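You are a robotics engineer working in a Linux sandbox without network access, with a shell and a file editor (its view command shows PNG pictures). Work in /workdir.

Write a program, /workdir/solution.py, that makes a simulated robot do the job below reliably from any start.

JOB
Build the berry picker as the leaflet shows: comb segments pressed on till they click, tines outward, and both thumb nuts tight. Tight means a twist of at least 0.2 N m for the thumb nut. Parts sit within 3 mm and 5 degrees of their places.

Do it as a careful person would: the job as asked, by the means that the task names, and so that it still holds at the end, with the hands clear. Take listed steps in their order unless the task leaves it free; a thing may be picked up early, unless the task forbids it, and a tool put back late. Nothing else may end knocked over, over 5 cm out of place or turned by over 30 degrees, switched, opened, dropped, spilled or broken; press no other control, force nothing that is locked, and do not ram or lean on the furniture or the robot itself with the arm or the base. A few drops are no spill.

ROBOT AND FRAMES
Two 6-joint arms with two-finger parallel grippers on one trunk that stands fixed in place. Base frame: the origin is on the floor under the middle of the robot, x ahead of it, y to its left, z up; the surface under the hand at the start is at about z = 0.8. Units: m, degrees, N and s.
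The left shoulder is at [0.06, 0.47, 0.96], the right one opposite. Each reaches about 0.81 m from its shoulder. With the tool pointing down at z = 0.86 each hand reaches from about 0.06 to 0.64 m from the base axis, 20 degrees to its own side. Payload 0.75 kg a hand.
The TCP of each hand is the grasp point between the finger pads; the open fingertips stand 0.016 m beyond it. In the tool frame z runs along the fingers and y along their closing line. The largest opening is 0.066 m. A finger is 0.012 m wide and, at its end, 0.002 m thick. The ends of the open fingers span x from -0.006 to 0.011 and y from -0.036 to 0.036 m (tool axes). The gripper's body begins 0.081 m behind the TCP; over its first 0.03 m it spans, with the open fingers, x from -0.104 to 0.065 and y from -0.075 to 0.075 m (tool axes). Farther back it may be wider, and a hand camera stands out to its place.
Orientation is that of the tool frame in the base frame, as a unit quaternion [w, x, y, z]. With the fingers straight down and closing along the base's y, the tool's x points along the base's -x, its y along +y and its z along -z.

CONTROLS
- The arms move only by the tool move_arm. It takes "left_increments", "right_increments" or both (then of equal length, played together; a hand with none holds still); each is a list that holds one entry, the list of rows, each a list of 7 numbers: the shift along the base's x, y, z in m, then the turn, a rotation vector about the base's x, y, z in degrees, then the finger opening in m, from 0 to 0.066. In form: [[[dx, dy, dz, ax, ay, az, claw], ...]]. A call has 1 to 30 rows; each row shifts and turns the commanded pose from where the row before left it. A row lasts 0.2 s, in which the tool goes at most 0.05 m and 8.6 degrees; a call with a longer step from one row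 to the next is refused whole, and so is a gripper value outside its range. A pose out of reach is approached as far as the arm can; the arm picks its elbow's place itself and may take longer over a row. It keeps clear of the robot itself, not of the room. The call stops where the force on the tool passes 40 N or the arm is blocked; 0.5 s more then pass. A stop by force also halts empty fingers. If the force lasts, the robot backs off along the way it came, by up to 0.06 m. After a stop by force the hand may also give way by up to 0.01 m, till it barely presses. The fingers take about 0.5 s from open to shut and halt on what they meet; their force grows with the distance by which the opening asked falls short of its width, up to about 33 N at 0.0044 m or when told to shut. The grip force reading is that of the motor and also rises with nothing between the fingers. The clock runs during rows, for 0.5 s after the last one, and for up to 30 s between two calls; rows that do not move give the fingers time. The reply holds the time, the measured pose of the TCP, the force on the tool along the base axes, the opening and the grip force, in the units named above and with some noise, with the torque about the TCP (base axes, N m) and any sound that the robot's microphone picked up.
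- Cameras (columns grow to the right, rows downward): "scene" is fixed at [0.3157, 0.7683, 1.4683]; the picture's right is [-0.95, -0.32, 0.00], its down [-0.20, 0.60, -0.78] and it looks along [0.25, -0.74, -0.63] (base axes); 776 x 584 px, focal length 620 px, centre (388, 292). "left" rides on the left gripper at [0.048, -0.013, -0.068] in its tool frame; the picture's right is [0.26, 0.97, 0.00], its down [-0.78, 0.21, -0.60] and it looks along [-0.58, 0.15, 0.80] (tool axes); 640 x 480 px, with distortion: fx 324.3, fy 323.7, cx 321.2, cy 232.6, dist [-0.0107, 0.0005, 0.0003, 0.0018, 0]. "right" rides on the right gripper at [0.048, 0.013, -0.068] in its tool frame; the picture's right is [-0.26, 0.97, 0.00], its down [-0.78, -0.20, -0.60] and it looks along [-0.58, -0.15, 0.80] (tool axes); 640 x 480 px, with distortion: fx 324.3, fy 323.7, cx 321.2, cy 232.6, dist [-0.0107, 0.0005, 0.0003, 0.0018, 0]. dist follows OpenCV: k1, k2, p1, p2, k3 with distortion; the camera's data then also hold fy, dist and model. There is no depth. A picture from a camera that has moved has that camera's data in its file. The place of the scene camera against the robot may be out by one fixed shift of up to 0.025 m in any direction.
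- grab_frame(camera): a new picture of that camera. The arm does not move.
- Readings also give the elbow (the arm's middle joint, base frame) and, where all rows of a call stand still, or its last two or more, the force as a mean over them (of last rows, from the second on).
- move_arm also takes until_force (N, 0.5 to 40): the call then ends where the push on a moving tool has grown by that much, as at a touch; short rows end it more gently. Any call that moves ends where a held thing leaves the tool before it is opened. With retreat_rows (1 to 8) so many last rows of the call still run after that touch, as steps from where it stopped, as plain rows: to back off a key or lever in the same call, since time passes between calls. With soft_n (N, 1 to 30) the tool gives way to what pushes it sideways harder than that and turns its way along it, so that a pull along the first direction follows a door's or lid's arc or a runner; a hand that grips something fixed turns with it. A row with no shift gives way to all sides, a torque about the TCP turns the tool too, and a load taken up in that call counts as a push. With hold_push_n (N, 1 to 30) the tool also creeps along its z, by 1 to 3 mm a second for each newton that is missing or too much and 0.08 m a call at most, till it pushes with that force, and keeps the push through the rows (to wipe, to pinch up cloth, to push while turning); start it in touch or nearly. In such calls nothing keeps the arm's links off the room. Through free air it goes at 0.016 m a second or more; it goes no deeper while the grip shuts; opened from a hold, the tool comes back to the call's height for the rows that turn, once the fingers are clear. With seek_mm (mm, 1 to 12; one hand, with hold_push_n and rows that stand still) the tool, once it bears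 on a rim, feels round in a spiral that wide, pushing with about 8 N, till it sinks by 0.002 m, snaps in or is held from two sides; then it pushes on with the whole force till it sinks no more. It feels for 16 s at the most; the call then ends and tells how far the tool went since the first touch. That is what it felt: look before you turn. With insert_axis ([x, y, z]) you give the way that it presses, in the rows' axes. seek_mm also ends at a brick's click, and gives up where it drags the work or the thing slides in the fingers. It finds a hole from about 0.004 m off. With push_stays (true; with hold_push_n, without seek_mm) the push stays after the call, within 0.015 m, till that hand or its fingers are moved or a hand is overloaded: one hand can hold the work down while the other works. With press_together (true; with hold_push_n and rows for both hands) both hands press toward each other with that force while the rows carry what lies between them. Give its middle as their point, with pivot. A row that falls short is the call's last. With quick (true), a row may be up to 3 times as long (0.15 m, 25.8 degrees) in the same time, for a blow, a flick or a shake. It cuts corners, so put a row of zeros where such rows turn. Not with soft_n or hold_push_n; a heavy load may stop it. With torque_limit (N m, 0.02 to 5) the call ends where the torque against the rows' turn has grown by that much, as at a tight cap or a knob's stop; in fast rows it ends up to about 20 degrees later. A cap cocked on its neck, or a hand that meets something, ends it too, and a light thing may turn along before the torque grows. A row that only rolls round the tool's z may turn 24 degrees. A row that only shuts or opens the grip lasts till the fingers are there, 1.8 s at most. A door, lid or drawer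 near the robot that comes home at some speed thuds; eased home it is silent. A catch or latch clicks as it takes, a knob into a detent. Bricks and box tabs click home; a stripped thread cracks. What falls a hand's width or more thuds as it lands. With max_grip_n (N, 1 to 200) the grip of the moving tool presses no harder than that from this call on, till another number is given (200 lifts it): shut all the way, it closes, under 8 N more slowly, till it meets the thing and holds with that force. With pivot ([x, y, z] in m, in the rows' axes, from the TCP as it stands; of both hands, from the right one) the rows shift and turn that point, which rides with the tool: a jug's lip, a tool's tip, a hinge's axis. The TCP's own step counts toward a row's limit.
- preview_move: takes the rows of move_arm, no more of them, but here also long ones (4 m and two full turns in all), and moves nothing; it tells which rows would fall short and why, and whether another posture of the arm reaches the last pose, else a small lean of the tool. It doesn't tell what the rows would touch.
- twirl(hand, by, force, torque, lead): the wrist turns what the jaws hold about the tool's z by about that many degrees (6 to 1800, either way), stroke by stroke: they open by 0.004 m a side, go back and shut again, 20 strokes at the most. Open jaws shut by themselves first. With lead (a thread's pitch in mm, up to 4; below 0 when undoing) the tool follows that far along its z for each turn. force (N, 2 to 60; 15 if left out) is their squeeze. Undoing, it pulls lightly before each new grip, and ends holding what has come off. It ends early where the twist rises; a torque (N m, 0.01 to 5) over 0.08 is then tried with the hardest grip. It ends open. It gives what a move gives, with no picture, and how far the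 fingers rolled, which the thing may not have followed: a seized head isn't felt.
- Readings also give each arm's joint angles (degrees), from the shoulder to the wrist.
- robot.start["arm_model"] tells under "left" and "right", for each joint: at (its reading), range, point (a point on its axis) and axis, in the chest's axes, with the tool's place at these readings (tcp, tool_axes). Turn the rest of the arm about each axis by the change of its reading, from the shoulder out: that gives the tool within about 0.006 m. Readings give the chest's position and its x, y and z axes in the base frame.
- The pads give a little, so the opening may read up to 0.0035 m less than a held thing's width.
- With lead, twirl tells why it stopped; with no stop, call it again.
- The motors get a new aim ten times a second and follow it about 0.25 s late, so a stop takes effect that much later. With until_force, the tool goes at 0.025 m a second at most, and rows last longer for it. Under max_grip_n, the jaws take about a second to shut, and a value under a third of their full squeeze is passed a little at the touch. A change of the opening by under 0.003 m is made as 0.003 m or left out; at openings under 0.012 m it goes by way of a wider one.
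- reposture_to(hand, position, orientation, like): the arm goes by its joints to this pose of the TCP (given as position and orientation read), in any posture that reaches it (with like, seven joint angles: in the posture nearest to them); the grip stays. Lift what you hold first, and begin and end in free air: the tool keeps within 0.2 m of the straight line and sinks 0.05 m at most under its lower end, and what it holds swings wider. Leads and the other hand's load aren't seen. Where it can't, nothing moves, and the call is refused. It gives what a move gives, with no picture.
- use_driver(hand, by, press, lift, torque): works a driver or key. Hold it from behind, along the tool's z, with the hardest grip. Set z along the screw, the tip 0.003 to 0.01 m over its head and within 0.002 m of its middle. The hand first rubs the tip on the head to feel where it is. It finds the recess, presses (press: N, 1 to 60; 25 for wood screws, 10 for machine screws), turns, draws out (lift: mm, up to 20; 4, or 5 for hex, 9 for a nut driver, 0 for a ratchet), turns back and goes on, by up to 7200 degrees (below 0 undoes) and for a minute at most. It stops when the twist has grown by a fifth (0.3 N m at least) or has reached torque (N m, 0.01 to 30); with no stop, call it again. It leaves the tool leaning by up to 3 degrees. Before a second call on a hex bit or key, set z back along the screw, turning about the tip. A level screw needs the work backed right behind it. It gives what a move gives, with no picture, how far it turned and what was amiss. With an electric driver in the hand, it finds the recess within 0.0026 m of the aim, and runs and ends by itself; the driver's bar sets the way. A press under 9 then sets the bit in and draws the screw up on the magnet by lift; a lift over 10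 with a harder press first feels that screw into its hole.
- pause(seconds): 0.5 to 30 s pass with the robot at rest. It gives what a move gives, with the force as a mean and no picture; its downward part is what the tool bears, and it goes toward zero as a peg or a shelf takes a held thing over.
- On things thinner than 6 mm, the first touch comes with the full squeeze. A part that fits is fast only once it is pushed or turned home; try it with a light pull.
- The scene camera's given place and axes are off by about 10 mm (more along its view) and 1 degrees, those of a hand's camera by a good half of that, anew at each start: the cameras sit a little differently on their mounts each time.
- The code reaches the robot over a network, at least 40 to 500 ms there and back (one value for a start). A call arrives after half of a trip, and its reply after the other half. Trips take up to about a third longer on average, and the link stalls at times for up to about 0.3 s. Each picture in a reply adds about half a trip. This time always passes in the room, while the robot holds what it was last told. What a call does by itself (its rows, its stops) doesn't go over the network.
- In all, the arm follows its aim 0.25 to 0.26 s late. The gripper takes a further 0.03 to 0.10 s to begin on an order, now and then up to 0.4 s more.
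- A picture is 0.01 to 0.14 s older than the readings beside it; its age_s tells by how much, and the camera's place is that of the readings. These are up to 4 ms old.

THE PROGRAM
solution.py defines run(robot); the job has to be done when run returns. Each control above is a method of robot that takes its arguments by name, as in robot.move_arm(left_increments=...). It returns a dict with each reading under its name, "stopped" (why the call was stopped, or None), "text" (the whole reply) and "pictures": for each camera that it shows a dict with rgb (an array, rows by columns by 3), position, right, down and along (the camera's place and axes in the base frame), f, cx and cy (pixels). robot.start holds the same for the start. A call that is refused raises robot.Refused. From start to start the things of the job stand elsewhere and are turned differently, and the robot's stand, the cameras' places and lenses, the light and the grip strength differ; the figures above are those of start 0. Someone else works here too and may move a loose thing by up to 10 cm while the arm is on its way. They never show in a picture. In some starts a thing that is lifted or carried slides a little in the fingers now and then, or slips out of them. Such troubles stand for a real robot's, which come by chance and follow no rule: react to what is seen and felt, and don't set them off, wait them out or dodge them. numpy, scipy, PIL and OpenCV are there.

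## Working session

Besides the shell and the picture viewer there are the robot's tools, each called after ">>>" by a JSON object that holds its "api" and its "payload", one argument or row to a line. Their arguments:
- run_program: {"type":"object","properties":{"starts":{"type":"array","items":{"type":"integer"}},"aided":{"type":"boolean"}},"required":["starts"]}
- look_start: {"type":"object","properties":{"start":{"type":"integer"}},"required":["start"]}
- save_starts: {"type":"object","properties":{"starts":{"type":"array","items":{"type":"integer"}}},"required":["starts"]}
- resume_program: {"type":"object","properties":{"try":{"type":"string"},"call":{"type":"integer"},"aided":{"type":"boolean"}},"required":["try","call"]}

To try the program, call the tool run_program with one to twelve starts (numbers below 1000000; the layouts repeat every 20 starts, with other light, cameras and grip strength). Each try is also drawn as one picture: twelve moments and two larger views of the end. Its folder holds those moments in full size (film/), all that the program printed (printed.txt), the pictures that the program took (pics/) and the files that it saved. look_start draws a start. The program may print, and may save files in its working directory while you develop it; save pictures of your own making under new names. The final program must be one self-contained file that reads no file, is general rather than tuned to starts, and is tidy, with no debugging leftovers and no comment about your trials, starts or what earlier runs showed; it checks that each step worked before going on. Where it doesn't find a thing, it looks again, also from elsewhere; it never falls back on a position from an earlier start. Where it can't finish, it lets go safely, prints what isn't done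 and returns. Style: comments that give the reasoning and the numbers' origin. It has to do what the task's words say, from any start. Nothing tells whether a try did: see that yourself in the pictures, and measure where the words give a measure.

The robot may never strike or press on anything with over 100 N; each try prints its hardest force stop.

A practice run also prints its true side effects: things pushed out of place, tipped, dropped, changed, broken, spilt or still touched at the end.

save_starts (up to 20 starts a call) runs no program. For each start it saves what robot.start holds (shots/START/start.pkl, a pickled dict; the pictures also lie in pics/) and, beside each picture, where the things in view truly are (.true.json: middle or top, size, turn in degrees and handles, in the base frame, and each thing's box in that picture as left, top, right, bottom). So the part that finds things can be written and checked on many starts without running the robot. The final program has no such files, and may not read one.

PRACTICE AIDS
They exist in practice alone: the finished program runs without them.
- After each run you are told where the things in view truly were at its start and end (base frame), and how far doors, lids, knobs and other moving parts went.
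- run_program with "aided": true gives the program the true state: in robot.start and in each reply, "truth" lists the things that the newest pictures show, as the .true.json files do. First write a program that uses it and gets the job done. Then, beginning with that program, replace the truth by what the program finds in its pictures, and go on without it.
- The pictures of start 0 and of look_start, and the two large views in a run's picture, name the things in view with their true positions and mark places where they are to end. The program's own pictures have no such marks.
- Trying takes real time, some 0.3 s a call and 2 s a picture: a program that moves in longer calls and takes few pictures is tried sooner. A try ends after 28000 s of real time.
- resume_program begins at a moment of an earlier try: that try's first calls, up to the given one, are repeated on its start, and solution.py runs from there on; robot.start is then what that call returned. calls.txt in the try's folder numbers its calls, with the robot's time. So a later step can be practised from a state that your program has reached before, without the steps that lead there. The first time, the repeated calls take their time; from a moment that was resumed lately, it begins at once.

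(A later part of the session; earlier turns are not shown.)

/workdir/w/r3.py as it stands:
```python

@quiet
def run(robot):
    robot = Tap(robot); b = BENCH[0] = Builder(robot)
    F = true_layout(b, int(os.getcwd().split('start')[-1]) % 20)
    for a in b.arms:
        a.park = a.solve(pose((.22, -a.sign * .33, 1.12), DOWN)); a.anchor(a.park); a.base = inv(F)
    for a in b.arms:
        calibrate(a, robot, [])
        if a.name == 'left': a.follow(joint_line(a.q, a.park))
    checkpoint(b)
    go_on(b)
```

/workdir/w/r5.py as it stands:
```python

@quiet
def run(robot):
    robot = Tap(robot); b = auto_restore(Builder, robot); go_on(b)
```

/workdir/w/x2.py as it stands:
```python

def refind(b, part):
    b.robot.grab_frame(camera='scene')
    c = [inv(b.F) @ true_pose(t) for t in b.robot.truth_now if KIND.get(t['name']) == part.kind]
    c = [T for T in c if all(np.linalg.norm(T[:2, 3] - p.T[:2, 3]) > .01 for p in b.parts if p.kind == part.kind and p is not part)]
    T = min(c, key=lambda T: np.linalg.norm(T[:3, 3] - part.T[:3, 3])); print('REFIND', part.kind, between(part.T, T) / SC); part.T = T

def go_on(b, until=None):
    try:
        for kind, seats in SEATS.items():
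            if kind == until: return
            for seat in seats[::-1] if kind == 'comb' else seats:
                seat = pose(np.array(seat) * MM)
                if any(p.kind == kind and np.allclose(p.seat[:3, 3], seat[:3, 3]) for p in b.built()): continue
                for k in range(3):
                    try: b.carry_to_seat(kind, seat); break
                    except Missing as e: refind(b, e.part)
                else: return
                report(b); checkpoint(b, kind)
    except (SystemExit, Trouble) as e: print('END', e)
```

View /workdir/w/a.png

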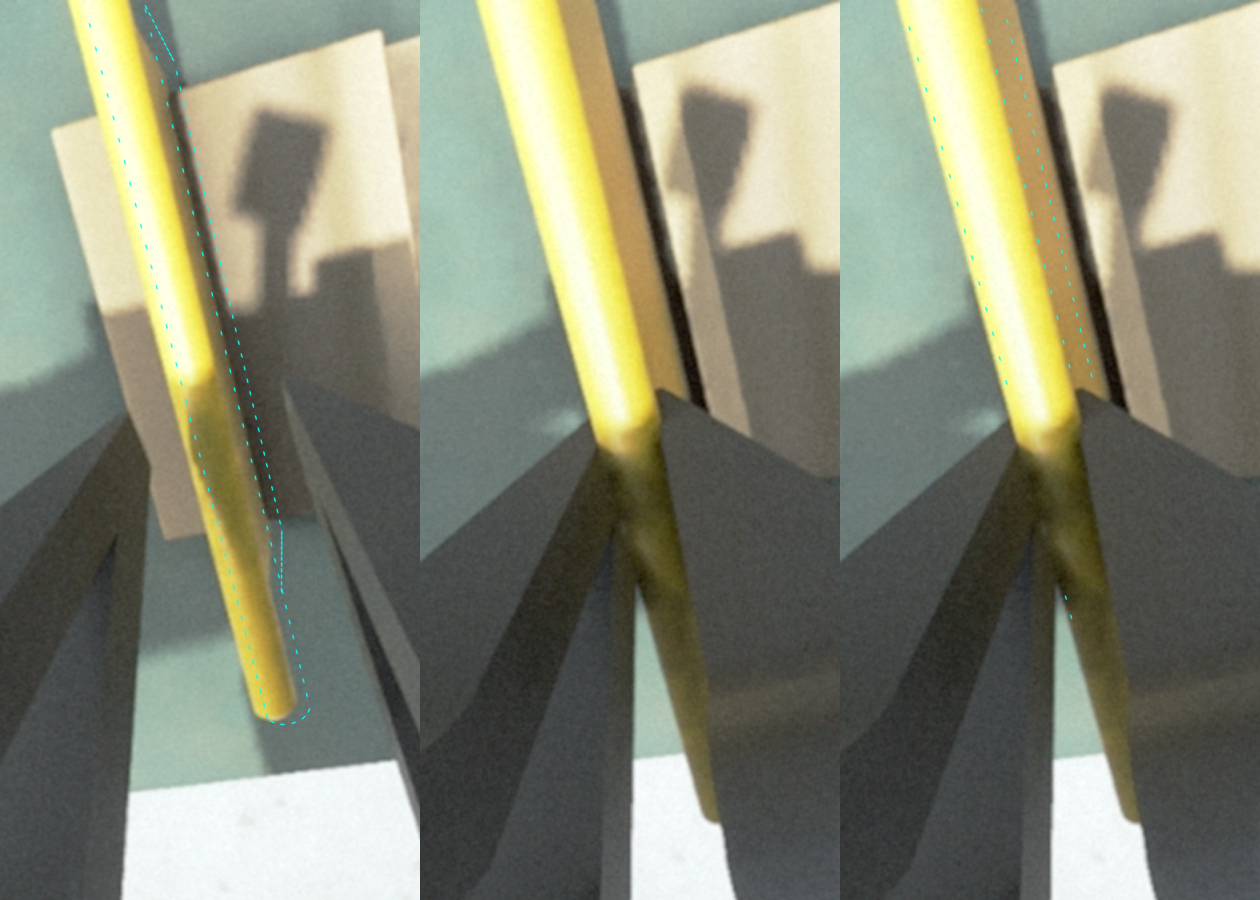

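```bash
cd /workdir && wc -l src/* w/dev.py w/x1.py w/x2.py w/r3.py w/r5.py w/r6.py && cat src/a_geom.py src/b_shape.py
```

```text
   90 src/a_geom.py
  141 src/b_shape.py
  201 src/c_pic.py
  150 src/c_zparts.py
  291 src/d_arm.py
  240 src/e_plan.py
  103 src/g_bench.py
  180 src/h_act.py
   90 w/dev.py
   32 w/x1.py
   20 w/x2.py
   12 w/r3.py
    4 w/r5.py
   23 w/r6.py
 1577 total
import functools
import itertools

import cv2
import numpy as np
from scipy.spatial import ConvexHull
from scipy.spatial.transform import Rotation

# ---------------------------------------------------------------------------
# Poses are 4 x 4 matrices; lengths in m and angles in rad unless a name or
# a factor (MM, DEG) says otherwise.
# ---------------------------------------------------------------------------
MM = 1e-3
DEG = np.pi / 180
X, Y, Z = np.eye(3)


def rot(vector):
    return cv2.Rodrigues(np.asarray(vector, float))[0]


def rotvec(matrix):
    return Rotation.from_matrix(matrix[:3, :3]).as_rotvec()


def pose(at=(0, 0, 0), turn=None):
    T = np.eye(4)
    T[:3, 3] = at
    if turn is not None:
        T[:3, :3] = turn
    return T


def flat(x, y, z, yaw=0.0):
    return pose((x, y, z), rot(Z * yaw))


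def inv(T):
    return pose(-T[:3, :3].T @ T[:3, 3], T[:3, :3].T)


def apply(T, points):
    return np.asarray(points) @ T[:3, :3].T + T[:3, 3]


def shifted(T, by):
    moved = T.copy()
    moved[..., :3, 3] += by
    return moved


def nudge(T, step):
    """T shifted by step[:3] and turned by step[3:], both in its own axes."""
    return T @ pose(step[:3], rot(step[3:]))


def between(A, B):
    """The step with which nudge takes A to B."""
    D = inv(A) @ B
    return np.r_[D[:3, 3], rotvec(D)]


def adjoint(T):
    """Turns a small step in T's own axes into the same step in T's parent frame."""
    A = np.zeros((6, 6))
    A[:3, :3] = A[3:, 3:] = T[:3, :3]
    A[:3, 3:] = np.cross(T[:3, 3], T[:3, :3].T).T
    return A


def yaw_of(T):
    return np.arctan2(T[1, 0] - T[0, 1], T[0, 0] + T[1, 1])


def tilt_of(T):
    return np.arccos(np.clip(T[2, 2], -1, 1))


def wrap(angle):
    return (angle + np.pi) % (2 * np.pi) - np.pi


def unit(v):
    return v / np.maximum(np.linalg.norm(v, axis=-1, keepdims=True), 1e-12)


def spread(shift_mm, turn_deg):
    """Covariance of a pose from the standard deviations of its six numbers."""
    return np.diag(np.r_[np.ones(3) * shift_mm * MM, np.ones(3) * turn_deg * DEG] ** 2)


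# ---------------------------------------------------------------------------
# Models of the parts: points along their edges, and convex solids that hide
# edges from a camera and that the hand has to keep clear of.
# ---------------------------------------------------------------------------
WOOD, RED, YELLOW, BLACK, METAL, HOLE, BOARD, TINE = range(8)
# How much an edge counts in a fit. Bright metal mirrors its ground, which shifts its outline.
TRUST = np.array([1, 1, 1, 1, 0.7, 1, 1, 0.06])


class Shape:
    """Built in mm, kept in m."""

    def __init__(self):
        self.rows, self.solids, self.corners = [], [], []

    def edge(self, a, b, n1, n2, stuff, pitch=3.0, radius=0.0, count=None):
        """An edge between faces with normals n1 and n2, or (radius) a round bar's flank."""
        a, b = np.array(a, float), np.array(b, float)
        count = count or max(2, int(round(np.linalg.norm(b - a) / pitch)))
        for s in (np.arange(count) + 0.7) / (count + 0.4):
            self.rows.append([*(a + s * (b - a)) * MM, *unit(b - a), *n1, *n2, radius * MM, stuff])

    def ring(self, centre, axis, radius, stuff, count=12):
        """A rim: of a cylinder's end that faces along axis, or of a hole."""
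        u = unit(np.cross(axis, X if abs(axis[0]) < 0.9 else Y))
        for angle in (np.arange(count) + 0.5) * 2 * np.pi / count:
            out = rot(np.array(axis) * angle) @ u
            self.rows.append([*(centre + radius * out) * MM, *np.cross(axis, out), *axis,
                              *(axis if stuff == HOLE else out), 0, stuff])
            if stuff == HOLE:
                self.rows[-1][9:12] = out

    def solid(self, outline, axis, low, high):
        """A convex prism; outline runs anticlockwise round the axis (0, 1 or 2)."""
        u, v, w = np.roll(np.eye(3), -axis - 1, axis=0)
        ring = np.array(outline, float) @ [u, v]
        normals = unit(np.cross(np.roll(ring, -1, axis=0) - ring, w))
        self.solids.append((np.vstack([normals, w, -w]),
                            np.r_[(normals * ring).sum(1), high, -low] * MM))
        self.corners.append(np.vstack([ring + low * w, ring + high * w]) * MM)

    def prism(self, outline, axis, low, high, stuff, pieces=None, pitch=3.0):
        """A prism with its edges; pieces splits an outline that is not convex."""
        u, v, w = np.roll(np.eye(3), -axis - 1, axis=0)
        ring = np.array(outline, float) @ [u, v]
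        normals = unit(np.cross(np.roll(ring, -1, axis=0) - ring, w))
        for i, (a, b) in enumerate(zip(ring, np.roll(ring, -1, axis=0))):
            self.edge(a + low * w, b + low * w, normals[i], -w, stuff, pitch)
            self.edge(a + high * w, b + high * w, normals[i], w, stuff, pitch)
            if np.cross(normals[i - 1], normals[i]) @ w > 0:
                self.edge(a + low * w, a + high * w, normals[i - 1], normals[i], stuff, pitch)
        for piece in pieces or [outline]:
            self.solid(piece, axis, low, high)

    def box(self, xs, ys, zs, stuff, pitch=3.0):
        outline = [(xs[0], ys[0]), (xs[1], ys[0]), (xs[1], ys[1]), (xs[0], ys[1])]
        self.prism(outline, 2, *zs, stuff, pitch=pitch)

    def bar(self, centre, axis, low, high, radius, stuff, pitch=3.0, cone=0.0):
        """A round bar along an axis; its last stretch of length cone tapers."""
        u, v, w = np.roll(np.eye(3), -axis - 1, axis=0)
        c = centre[0] * u + centre[1] * v
        for side in (-1, 1):
            self.edge(c + low * w, c + (high - cone) * w, w, w, stuff, pitch, side * radius)
        angles = np.arange(8) * np.pi / 4
        self.solid(np.c_[np.cos(angles), np.sin(angles)] * radius + centre, axis, low, high)

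    def lump(self, corners, stuff, pitch=3.0):
        """The convex body round some corners."""
        corners = np.array(corners, float)
        hull = ConvexHull(corners)
        normals = hull.equations[:, :3]
        for i, k in itertools.product(range(len(normals)), range(3)):
            j = hull.neighbors[i, k]
            if i < j and normals[i] @ normals[j] < 0.95:
                self.edge(*corners[np.delete(hull.simplices[i], k)], normals[i], normals[j], stuff, pitch)
        self.solids.append((normals, -hull.equations[:, 3] * MM))
        self.corners.append(corners * MM)

    def add(self, other, T):
        rows = np.array(other.rows)
        turned = (rows[:, :12].reshape(-1, 4, 3) @ T[:3, :3].T).reshape(-1, 12)
        turned[:, :3] += T[:3, 3]
        self.rows += np.c_[turned, rows[:, 12:]].tolist()
        self.solids += [(n @ T[:3, :3].T, b + n @ T[:3, :3].T @ T[:3, 3]) for n, b in other.solids]
        self.corners += [apply(T, c) for c in other.corners]

    def done(self):
        rows = np.array(self.rows)
        self.points, self.tangents = rows[:, 0:3], rows[:, 3:6]
        self.n1, self.n2, self.radius = rows[:, 6:9], rows[:, 9:12], rows[:, 12]
        self.stuff = rows[:, 13].astype(int)
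        # All solids get the same number of faces, so that they are tested in one go.
        most = max(len(b) for _, b in self.solids)
        self.faces = np.array([np.resize(n, (most, 3)) for n, _ in self.solids])
        self.offsets = np.array([np.resize(b, most) for _, b in self.solids])
        self.hull = np.vstack(self.corners)
        self.probes = np.vstack([self.hull, (self.points + np.cross(self.tangents, (0.6, 0.64, 0.48))
                                             * self.radius[:, None])[::2]])
        self.low, self.high = self.hull.min(0), self.hull.max(0)
        self.middle, self.span = (self.low + self.high) / 2, np.linalg.norm(self.high - self.low) / 2
        return self

    def outline(self, eye):
        """Edge points as seen from eye: place, way out of the part, and whether
        the point is on the outline (else on a crease) and faces the eye at all."""
        view = unit(eye - self.points)
        across = unit(np.cross(self.tangents, view))
        points = self.points + across * self.radius[:, None]
        f1, f2 = (self.n1 * view).sum(1), (self.n2 * view).sum(1)
        is_round, is_hole = self.radius != 0, self.stuff == HOLE
        out = np.where(is_round[:, None], across * np.sign(self.radius)[:, None], self.n1 + self.n2)
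        out[is_hole] = self.n2[is_hole]
        rim = is_round | is_hole | (np.minimum(f1, f2) < 0)
        seen = np.where(is_hole, f1 > 0.3, is_round | (np.maximum(f1, f2) > 0.03))
        return points, across * np.sign((across * out).sum(1))[:, None], rim, seen

    def hides(self, points, eye, slack=0.3 * MM):
        """Which of the lines from points to eye pass through the part."""
        start = np.einsum('sfk,nk->nsf', self.faces, points) - self.offsets + slack
        end = self.faces @ eye - self.offsets + slack
        with np.errstate(divide='ignore', invalid='ignore'):
            cross = start / (start - end)
        enter = np.where(start > 0, np.where(end < 0, cross, 2.0), 0.0).max(2)
        leave = np.where((start <= 0) & (end > 0), cross, 1.0).min(2)
        return (enter < leave).any(1)

    def distance(self, points, far):
        """About how far the nearest of the points lies outside the part, up to far."""
        points = points[((points > self.low - far) & (points < self.high + far)).all(1)]
        return (self.faces @ points.T - self.offsets[..., None]).max(1).min(initial=far)


def clearance(a, A, b, B, far=20 * MM):
    """About how far shape a at pose A is from shape b at pose B, up to far."""
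    D = inv(A) @ B
    if np.linalg.norm(apply(D, b.middle) - a.middle) > a.span + b.span + far:
        return far
    return min(a.distance(apply(D, b.probes), far), b.distance(apply(inv(D), a.probes), far))
```

```bash
cd /workdir && cat src/c_pic.py src/c_zparts.py
```

```text
# ---------------------------------------------------------------------------
# Pictures, and fitting a model's edges to them.
# ---------------------------------------------------------------------------
class Picture:
    def __init__(self, data):
        self.rgb = np.asarray(data['rgb']).astype(np.float32)
        self.smooth = cv2.GaussianBlur(self.rgb, (0, 0), 0.6)
        self.f = np.array([data['f'], data.get('fy', data['f'])])
        self.centre = np.array([data['cx'], data['cy']])
        self.dist = np.array(data.get('dist', np.zeros(5)), float)
        u, _, vt = np.linalg.svd(np.c_[data['right'], data['down'], data['along']])
        self.told = pose(data['position'], u @ vt)
        self.free = np.ones(self.rgb.shape[:2], bool)

    def project(self, points):
        """Pixels of points that are given in the camera's axes."""
        xy = points[..., :2] / np.maximum(points[..., 2:], 5 * MM)
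        x, y = np.moveaxis(np.clip(xy, -2, 2), -1, 0)
        k1, k2, p1, p2, k3 = self.dist
        r2 = x * x + y * y
        k = 1 + r2 * (k1 + r2 * (k2 + r2 * k3))
        return np.stack([x * k + 2 * p1 * x * y + p2 * (r2 + 2 * x * x),
                         y * k + 2 * p2 * x * y + p1 * (r2 + 2 * y * y)], -1) * self.f + self.centre

    def rays(self, pixels):
        matrix = np.array([[self.f[0], 0, self.centre[0]], [0, self.f[1], self.centre[1]], [0, 0, 1]])
        xy = cv2.undistortPoints(np.array(pixels, float).reshape(-1, 1, 2), matrix, self.dist)[:, 0]
        return np.c_[xy, np.ones(len(xy))]

    def shows(self, pixels, border=3):
        height, width = self.free.shape
        u, v = np.moveaxis(np.round(pixels).astype(int), -1, 0)
        inside = (u >= border) & (u < width - border) & (v >= border) & (v < height - border)
        return inside & self.free[v.clip(0, height - 1), u.clip(0, width - 1)]

    def sample(self, pixels):
        pixels = pixels.astype(np.float32)
        return cv2.remap(self.smooth, pixels[..., 0], pixels[..., 1], cv2.INTER_CUBIC,
                         borderMode=cv2.BORDER_REPLICATE)


def hues(rgb):
    """log(R/G) and log(G/B), which a shadow leaves alone; the 12 calms the noise in the dark."""
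    logs = np.log(np.maximum(rgb, 0) + 12)
    return logs[..., 0] - logs[..., 1], logs[..., 1] - logs[..., 2], logs.mean(-1)


def soft(value, low, high):
    return np.clip((value - low) / (high - low), 0, 1)


def likeness(stuff, inner, outer):
    """How well (0.1 to 1) the colours on the two sides of an outline suit the part's stuff."""
    (u1, v1, l1), (u0, v0, l0) = hues(inner), hues(outer)
    glare = soft(l1 - l0, 0.1, 0.3) * soft(inner.min(-1), 140, 190)
    suits = np.choose(stuff[:, None], [
        soft(u1 - u0 + 0.3 * (v1 - v0), -0.02, 0.1) * soft(u1, 0.6, 0.4),    # wood
        soft(u1 - u0, 0.03, 0.25) * soft(u1, 0.15, 0.35),                    # red
        np.maximum(soft(v1 - v0, 0.03, 0.2) * soft(v1, 0.15, 0.35), glare),  # yellow, brass
        soft(inner.max(-1), 200, 150) * (0.5 + 0.5 * soft(l0 - l1, -0.1, 0.1)),    # black
        np.ones_like(u1),                                                    # metal mirrors anything
        soft(l0 - l1, 0.0, 0.2),                                             # hole
        soft(u0 - u1, 0.0, 0.08),                                            # green board
        np.ones_like(u1)])                                                   # tine
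    return 0.1 + 0.9 * suits


def visible_edges(picture, shape, T, others=()):
    """The model's edge points that the picture can show, for the model at T in the camera's axes.
    others are (shape, pose in the camera's axes) of things that may stand in the way."""
    eye = inv(T)[:3, 3]
    points, out, rim, seen = shape.outline(eye)
    in_camera = apply(T, points)
    pixels = picture.project(in_camera)
    keep = np.flatnonzero(seen & picture.shows(pixels) & (in_camera[:, 2] > 15 * MM))
    keep = keep[~shape.hides(points[keep], eye)]
    for other, U in others:
        back = inv(U)
        keep = keep[~other.hides(apply(back, in_camera[keep]), back[:3, 3], slack=-0.5 * MM)]
    along = picture.project(apply(T, points[keep] + shape.tangents[keep] * 0.2 * MM)) - pixels[keep]
    normal = unit(along)[:, ::-1] * (1, -1)
    outward = picture.project(apply(T, points[keep] + out[keep] * 0.2 * MM)) - pixels[keep]
    normal *= np.where((normal * outward).sum(1) < 0, -1, 1)[:, None]
    return keep, points[keep], pixels[keep], normal, rim[keep]


def edge_profiles(picture, pixels, normal, stuff, rim, reach):
    """Along each point's normal, at whole pixels from -reach to reach: how much there is an
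    edge (0 to 1, only at the steepest places), and where exactly it lies."""
    steps = np.arange(-reach - 3, reach + 4)
    line = pixels[:, None] + normal[:, None] * steps[:, None]
    aside = normal[:, None, ::-1] * (1.2, -1.2)
    before, here, after = (picture.sample(line + k * aside) for k in (-1, 0, 1))
    colour = (before + here + after) / 3
    slope = np.linalg.norm(colour[:, 2:] - colour[:, :-2], axis=2) / 2
    left, middle, right = slope[:, 1:-3], slope[:, 2:-2], slope[:, 3:-1]
    peak = (middle > left) & (middle >= right) & picture.shows(line[:, 3:-3], 2)
    where = steps[3:-3] + np.clip(0.5 * (left - right) / np.minimum(left - 2 * middle + right, -1e-6), -0.5, 0.5)
    # An edge that crosses the model's edge at an angle is not that edge.
    skew = np.linalg.norm(after - before, axis=2)[:, 3:-3] / 2.4
    contrast = middle / (2.0 + 0.03 * colour[:, 3:-3].mean(2))
    worth = peak * contrast ** 2 / (1 + contrast ** 2) * soft(skew / (middle + 1), 0.7, 0.3)
    suits = likeness(stuff, colour[:, 1:-5], colour[:, 5:-1])
    return worth * np.where(rim[:, None], suits, 0.7), where


def pixel_slopes(picture, T, points, normal):
    """How far each edge point moves along its normal for a small step of T."""
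    p = apply(T, points)
    n = normal * picture.f
    g = np.c_[n, -(n * p[:, :2]).sum(1) / p[:, 2]] / p[:, 2:] @ T[:3, :3]
    return np.c_[g, np.cross(points, g)]


class Fit:
    """A model's pose in the camera's axes (T), what the picture alone tells about it (info,
    with pull, the gradient at T), the covariance with the guess counted in, the share of the
    edge points that were met (score) and how many there are."""

    def __init__(self, T, info, pull, covariance, score, count):
        self.T, self.info, self.pull, self.covariance = T, info, pull, covariance
        self.score, self.count = score, count


# Edges are found to about 0.4 px, but neighbours err alike; so each counts as 1.2 px.
EDGE_NOISE = 1.2


def refine(picture, shape, T, guess, covariance, others=(), widths=(3.0, 1.8, 1.1, 0.8)):
    """Draws the model from T onto the nearest edges, ever more narrowly."""
    prior = np.linalg.inv(covariance)
    for width in widths:
        keep, points, pixels, normal, rim = visible_edges(picture, shape, T, others)
        if len(keep) < 8:
            return Fit(guess, np.zeros((6, 6)), np.zeros(6), covariance, 0.0, len(keep))
        worth, where = edge_profiles(picture, pixels, normal, shape.stuff[keep], rim, int(2.5 * width) + 1)
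        J = pixel_slopes(picture, T, points, normal)
        gone, step = between(guess, T), np.zeros(6)
        for _ in range(5):
            miss = where - (J @ step)[:, None]
            share = worth * np.exp(-0.5 * (miss / width) ** 2)
            met = share.max(1)
            share *= TRUST[shape.stuff[keep], None] / (share.sum(1, keepdims=True) + 0.15)
            info = (J.T * share.sum(1)) @ J / EDGE_NOISE ** 2
            pull = J.T @ (share * miss).sum(1) / EDGE_NOISE ** 2
            change = np.linalg.solve(info + prior, pull - prior @ (gone + step))
            step += change
        T = nudge(T, step)
    score = np.average(met, weights=np.sqrt(TRUST[shape.stuff[keep]]))
    return Fit(T, info, pull - info @ change, np.linalg.inv(info + prior), score, len(keep))


def fit(picture, shape, guess, covariance, others=(), tries=3):
    """The best pose near a guess. Many poses that the guess allows are scored against the edge
    profiles, the best ones are bred on, and the winners are refined."""
    keep, points, pixels, normal, rim = visible_edges(picture, shape, guess, others)
    if len(keep) < 8:
        return Fit(guess, np.zeros((6, 6)), np.zeros(6), covariance, 0.0, len(keep))
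    rng = np.random.default_rng(len(keep))
    some = rng.permutation(len(keep))[:260]
    root = np.linalg.cholesky(covariance)
    J = pixel_slopes(picture, guess, points[some], normal[some]) @ root
    reach = int(np.clip(2.8 * np.percentile(np.linalg.norm(J, axis=1), 85), 5, 70))
    worth, _ = edge_profiles(picture, pixels[some], normal[some], shape.stuff[keep[some]], rim[some], reach)
    # In these axes the guess is a unit ball, and gain tells the pixels moved for a unit step.
    _, gain, axes = np.linalg.svd(J / np.sqrt(len(some)), full_matrices=False)
    J, root = J @ axes.T, root @ axes.T
    offsets = np.arange(-reach, reach + 1)
    rows = np.arange(len(some))
    crowd = rng.normal(size=(2500, 6)) * np.where(gain > 2, 1.2, 0.3)
    for width in (4.0, 3.0, 2.2, 1.6, 1.2):
        bell = np.exp(-0.5 * (np.arange(-10, 11) / width) ** 2)
        padded = np.pad(worth, ((0, 0), (10, 10)))
        near = np.max([padded[:, i:i + len(offsets)] * b for i, b in enumerate(bell) if b > 0.05], axis=0)
        near[:, [0, -1]] = 0
        cells = np.clip(np.rint(crowd @ J.T).astype(int) + reach, 0, 2 * reach)
        scores = near[rows, cells].mean(1) - 0.004 * (crowd ** 2).sum(1)
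        best = distinct(crowd[np.argsort(-scores)[:300]], gain, 1.5 * width, 10)
        jitter = rng.normal(size=(len(best), 90, 6)) * np.minimum(0.5 * width / gain, 0.5)
        jitter[:, 0] = 0
        crowd = (best[:, None] + jitter).reshape(-1, 6)
    fits = [refine(picture, shape, nudge(guess, root @ c), guess, covariance, others)
            for c in distinct(best, gain, 3.0, tries)]
    for f in fits:      # a pose must not gain by hiding the edges that don't suit it
        f.score *= min(f.count / len(keep), 1)
    return max(fits, key=lambda f: f.score - 0.004 * surprise(between(guess, f.T), covariance))


def distinct(crowd, gain, pixels, most):
    """The first few of the crowd that lie that many pixels from each other."""
    kept = []
    while len(crowd) and len(kept) < most:
        kept.append(crowd[0])
        crowd = crowd[np.linalg.norm((crowd - crowd[0]) * gain, axis=1) > pixels]
    return np.array(kept)


def surprise(step, covariance):
    return step @ np.linalg.solve(covariance, step)


# ---------------------------------------------------------------------------
# The parts, in mm, measured from many views of them. Each has its origin in the
# middle of its underside and the floor's axes: x from the comb to the back, z up.
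# ---------------------------------------------------------------------------
PLATE = 9.0          # thickness of the floor and of the handle plate
WALL = 62.0          # height of the sides and the back
ROD_X, ROD_Y, ROD_TOP = 11.5, 61.5, 94.0
COMB_X, COMB_PITCH = -54.0, 18.0
BACK_X, NOTCH_X = 59.0, -30.0


def make_floor():
    s = Shape()
    s.box((-65, 65), (-68, 68), (0, PLATE), WOOD)
    for i, x in itertools.product(range(6), (COMB_X - 5.5, COMB_X + 5.5)):
        stud = (x, (i - 2.5) * COMB_PITCH)
        s.bar(stud, 2, PLATE, PLATE + 10, 2.35, METAL, pitch=4, cone=1.5)
        s.ring(np.r_[stud, PLATE + 10], Z, 1.4, METAL, 4)
    for (x, y), side in itertools.product([(COMB_X, ROD_Y), (50, ROD_Y), (BACK_X, 35)], (-1, 1)):
        s.bar((x, side * y), 2, PLATE, PLATE + 14, 3.0, METAL, cone=1.2)
        s.ring(np.r_[x, side * y, PLATE + 13], Z, 2.9, METAL, 6)
    for side in (-1, 1):
        s.bar((ROD_X, side * ROD_Y), 2, PLATE, ROD_TOP, 2.75, METAL, cone=2)
        s.ring(np.r_[ROD_X, side * ROD_Y, ROD_TOP], Z, 1.9, METAL, 6)
    return s.done()


def make_comb():
    s = Shape()
    s.box((-11, 11), (-8.5, 8.5), (0, 18), BLACK, pitch=1.5)
    for y in (-4.5, 4.5):
        s.bar((y, 4.0), 0, -87, -11, 1.5, TINE, pitch=4)
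    return s.done()


def make_bar():
    s = Shape()
    s.prism([(-68, 0), (-55, 0), (-55, 19), (55, 19), (55, 0), (68, 0), (68, 28), (-68, 28)],
            0, -9.8, 9.8, METAL,
            [[(-68, 0), (-55, 0), (-55, 28), (-68, 28)], [(55, 0), (68, 0), (68, 28), (55, 28)],
             [(-68, 19), (68, 19), (68, 28), (-68, 28)]])
    for side in (-1, 1):
        s.ring(np.r_[0, side * ROD_Y, 28], Z, 3.5, HOLE)
    return s.done()


def make_side():
    s = Shape()
    s.prism([(0, -42), (28.3, -42), (28.3, -65), (41.5, -65), (WALL, -42), (WALL, -35), (53, -35),
             (53, -25), (WALL, -25), (WALL, 65), (0, 65)], 1, -6.5, 6.5, RED,
            [[(0, -42), (53, -42), (53, 65), (0, 65)],
             [(28.3, -65), (41.5, -65), (WALL, -42), (WALL, -35), (28.3, -35)],
             [(28.3, -25), (WALL, -25), (WALL, 65), (28.3, 65)]])
    for x in (ROD_X, 50):
        s.ring(np.r_[x, 0, WALL], Z, 3.4, HOLE)
    return s.done()


def make_back():
    s = Shape()
    s.box((-6, 6), (-54, 54), (0, WALL), RED)
    for y in (-35, 35):
        s.ring(np.r_[0, y, WALL], Z, 3.4, HOLE)
    return s.done()


def make_gate():
    s = Shape()
    s.box((-2, 2), (-52, 52), (0, 48), YELLOW)
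    s.bar((48, 0), 1, -67, 67, 3.9, YELLOW)
    for side in (-1, 1):
        s.ring(np.r_[0, side * 67, 48], Y * side, 3.9, YELLOW)
    return s.done()


def make_lid():
    """The handle plate."""
    s = Shape()
    s.box((-53.5, 53.5), (-68, 68), (0, PLATE), WOOD)
    for side in (-1, 1):
        s.box(sorted((side * 41.5, side * 50.5)), (-8.5, 8.5), (PLATE, 51), WOOD)
        s.ring(np.r_[0, side * ROD_Y, PLATE], Z, 3.4, HOLE)
        for x in np.arange(-38, 39, 4.0):    # the grip is a barrel, 22 mm across in its middle
            s.edge((x - 1, 0, 41.5), (x + 1, 0, 41.5), X, X, RED, count=1,
                   radius=side * (11.1 - 2.0 * (x / 41.5) ** 2))
    angles = np.arange(8) * np.pi / 4
    s.solid(np.c_[np.cos(angles), np.sin(angles)] * 9.5 + (0, 41.5), 0, -41.5, 41.5)
    return s.done()


def make_nut():
    s = Shape()
    s.bar((0, 0), 2, 4, 16, 13, YELLOW, pitch=2)
    s.ring(np.r_[0, 0, 16], Z, 13, YELLOW, 36)
    s.ring(np.r_[0, 0, 4], -Z, 13, YELLOW, 36)
    s.ring(np.r_[0, 0, 16], Z, 3.1, HOLE, 16)
    return s.done()


def make_block(half_x, half_y, height, stuff, pitch=4.0):
    s = Shape()
    s.box((-half_x, half_x), (-half_y, half_y), (0, height), stuff, pitch)
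    return s.done()


def make_board():
    """The work board, with its origin on top."""
    s = Shape()
    s.box((-210, 210), (-380, 380), (-15, 0), BOARD, pitch=12)
    return s.done()


def make_surroundings():
    """What stands round the board and is tall: a grow bag off its left end, the leaflet behind."""
    s = Shape()
    angles = np.arange(20) * np.pi / 10
    s.prism(np.c_[np.cos(angles), np.sin(angles)] * 172 + (-16, 581), 2, -15, 235, BLACK, pitch=25)
    s.box((235, 400), (-500, 500), (-15, 400), BLACK, pitch=100)
    return s.done()


SHAPES = dict(board=make_board(), surroundings=make_surroundings(),
              floor=make_floor(), comb=make_comb(), bar=make_bar(), side=make_side(),
              back=make_back(), gate=make_gate(), lid=make_lid(), nut=make_nut(),
              side_rack=make_block(45, 52, 18, WOOD), back_rack=make_block(47, 45, 18, WOOD))


# Where the parts belong on the floor, in the leaflet's order.
SEATS = dict(comb=[(COMB_X, (i - 2.5) * COMB_PITCH, PLATE) for i in range(6)],
             bar=[(COMB_X, 0, PLATE)],
             side=[(0, ROD_Y, PLATE), (0, -ROD_Y, PLATE)],
             back=[(BACK_X, 0, PLATE)],
             gate=[(NOTCH_X, 0, PLATE + 53 + 3.9 - 48)],
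             lid=[(ROD_X, 0, PLATE + WALL)],
             nut=[(ROD_X, ROD_Y, 2 * PLATE + WALL), (ROD_X, -ROD_Y, 2 * PLATE + WALL)])
# The way in, from where a part clears its neighbours: x and z from its seat, and a turn about z.
# The back has only 1 mm of play between the sides, so it goes in askew and is squared in there.
WAYS_IN = dict(comb=[(0, 27, 0)], bar=[(0, 32, 0)], side=[(0, 102, 0)], gate=[(0, 65, 0)], lid=[(0, 40, 0)],
               back=[(-22, 74, 28), (-22, 42, 28), (-22, 38, 0), (0, 34, 0)], nut=[(0, 31, 0)])
# Where it has to be threaded on or in: the height above its seat, and the points of it that must hit.
ENTRIES = dict(comb=[(10, [(-11, 0, 0), (11, 0, 0)])],
               bar=[(15, [(0, -ROD_Y, 0), (0, ROD_Y, 0)])],
               side=[(85, [(ROD_X, 0, 0)]), (14, [(50, 0, 0)])],
               back=[(14, [(0, -35, 0), (0, 35, 0)])],
               gate=[(7, [(0, -ROD_Y, 48), (0, ROD_Y, 48)])],
               lid=[(23, [(0, -ROD_Y, 0), (0, ROD_Y, 0)])],
               nut=[(14, [(0, 0, 0)])])
# How many turns about its z leave a part looking the same.
SYMMETRY = dict(comb=1, side=1, bar=2, back=2, gate=2, lid=2, nut=24)
```

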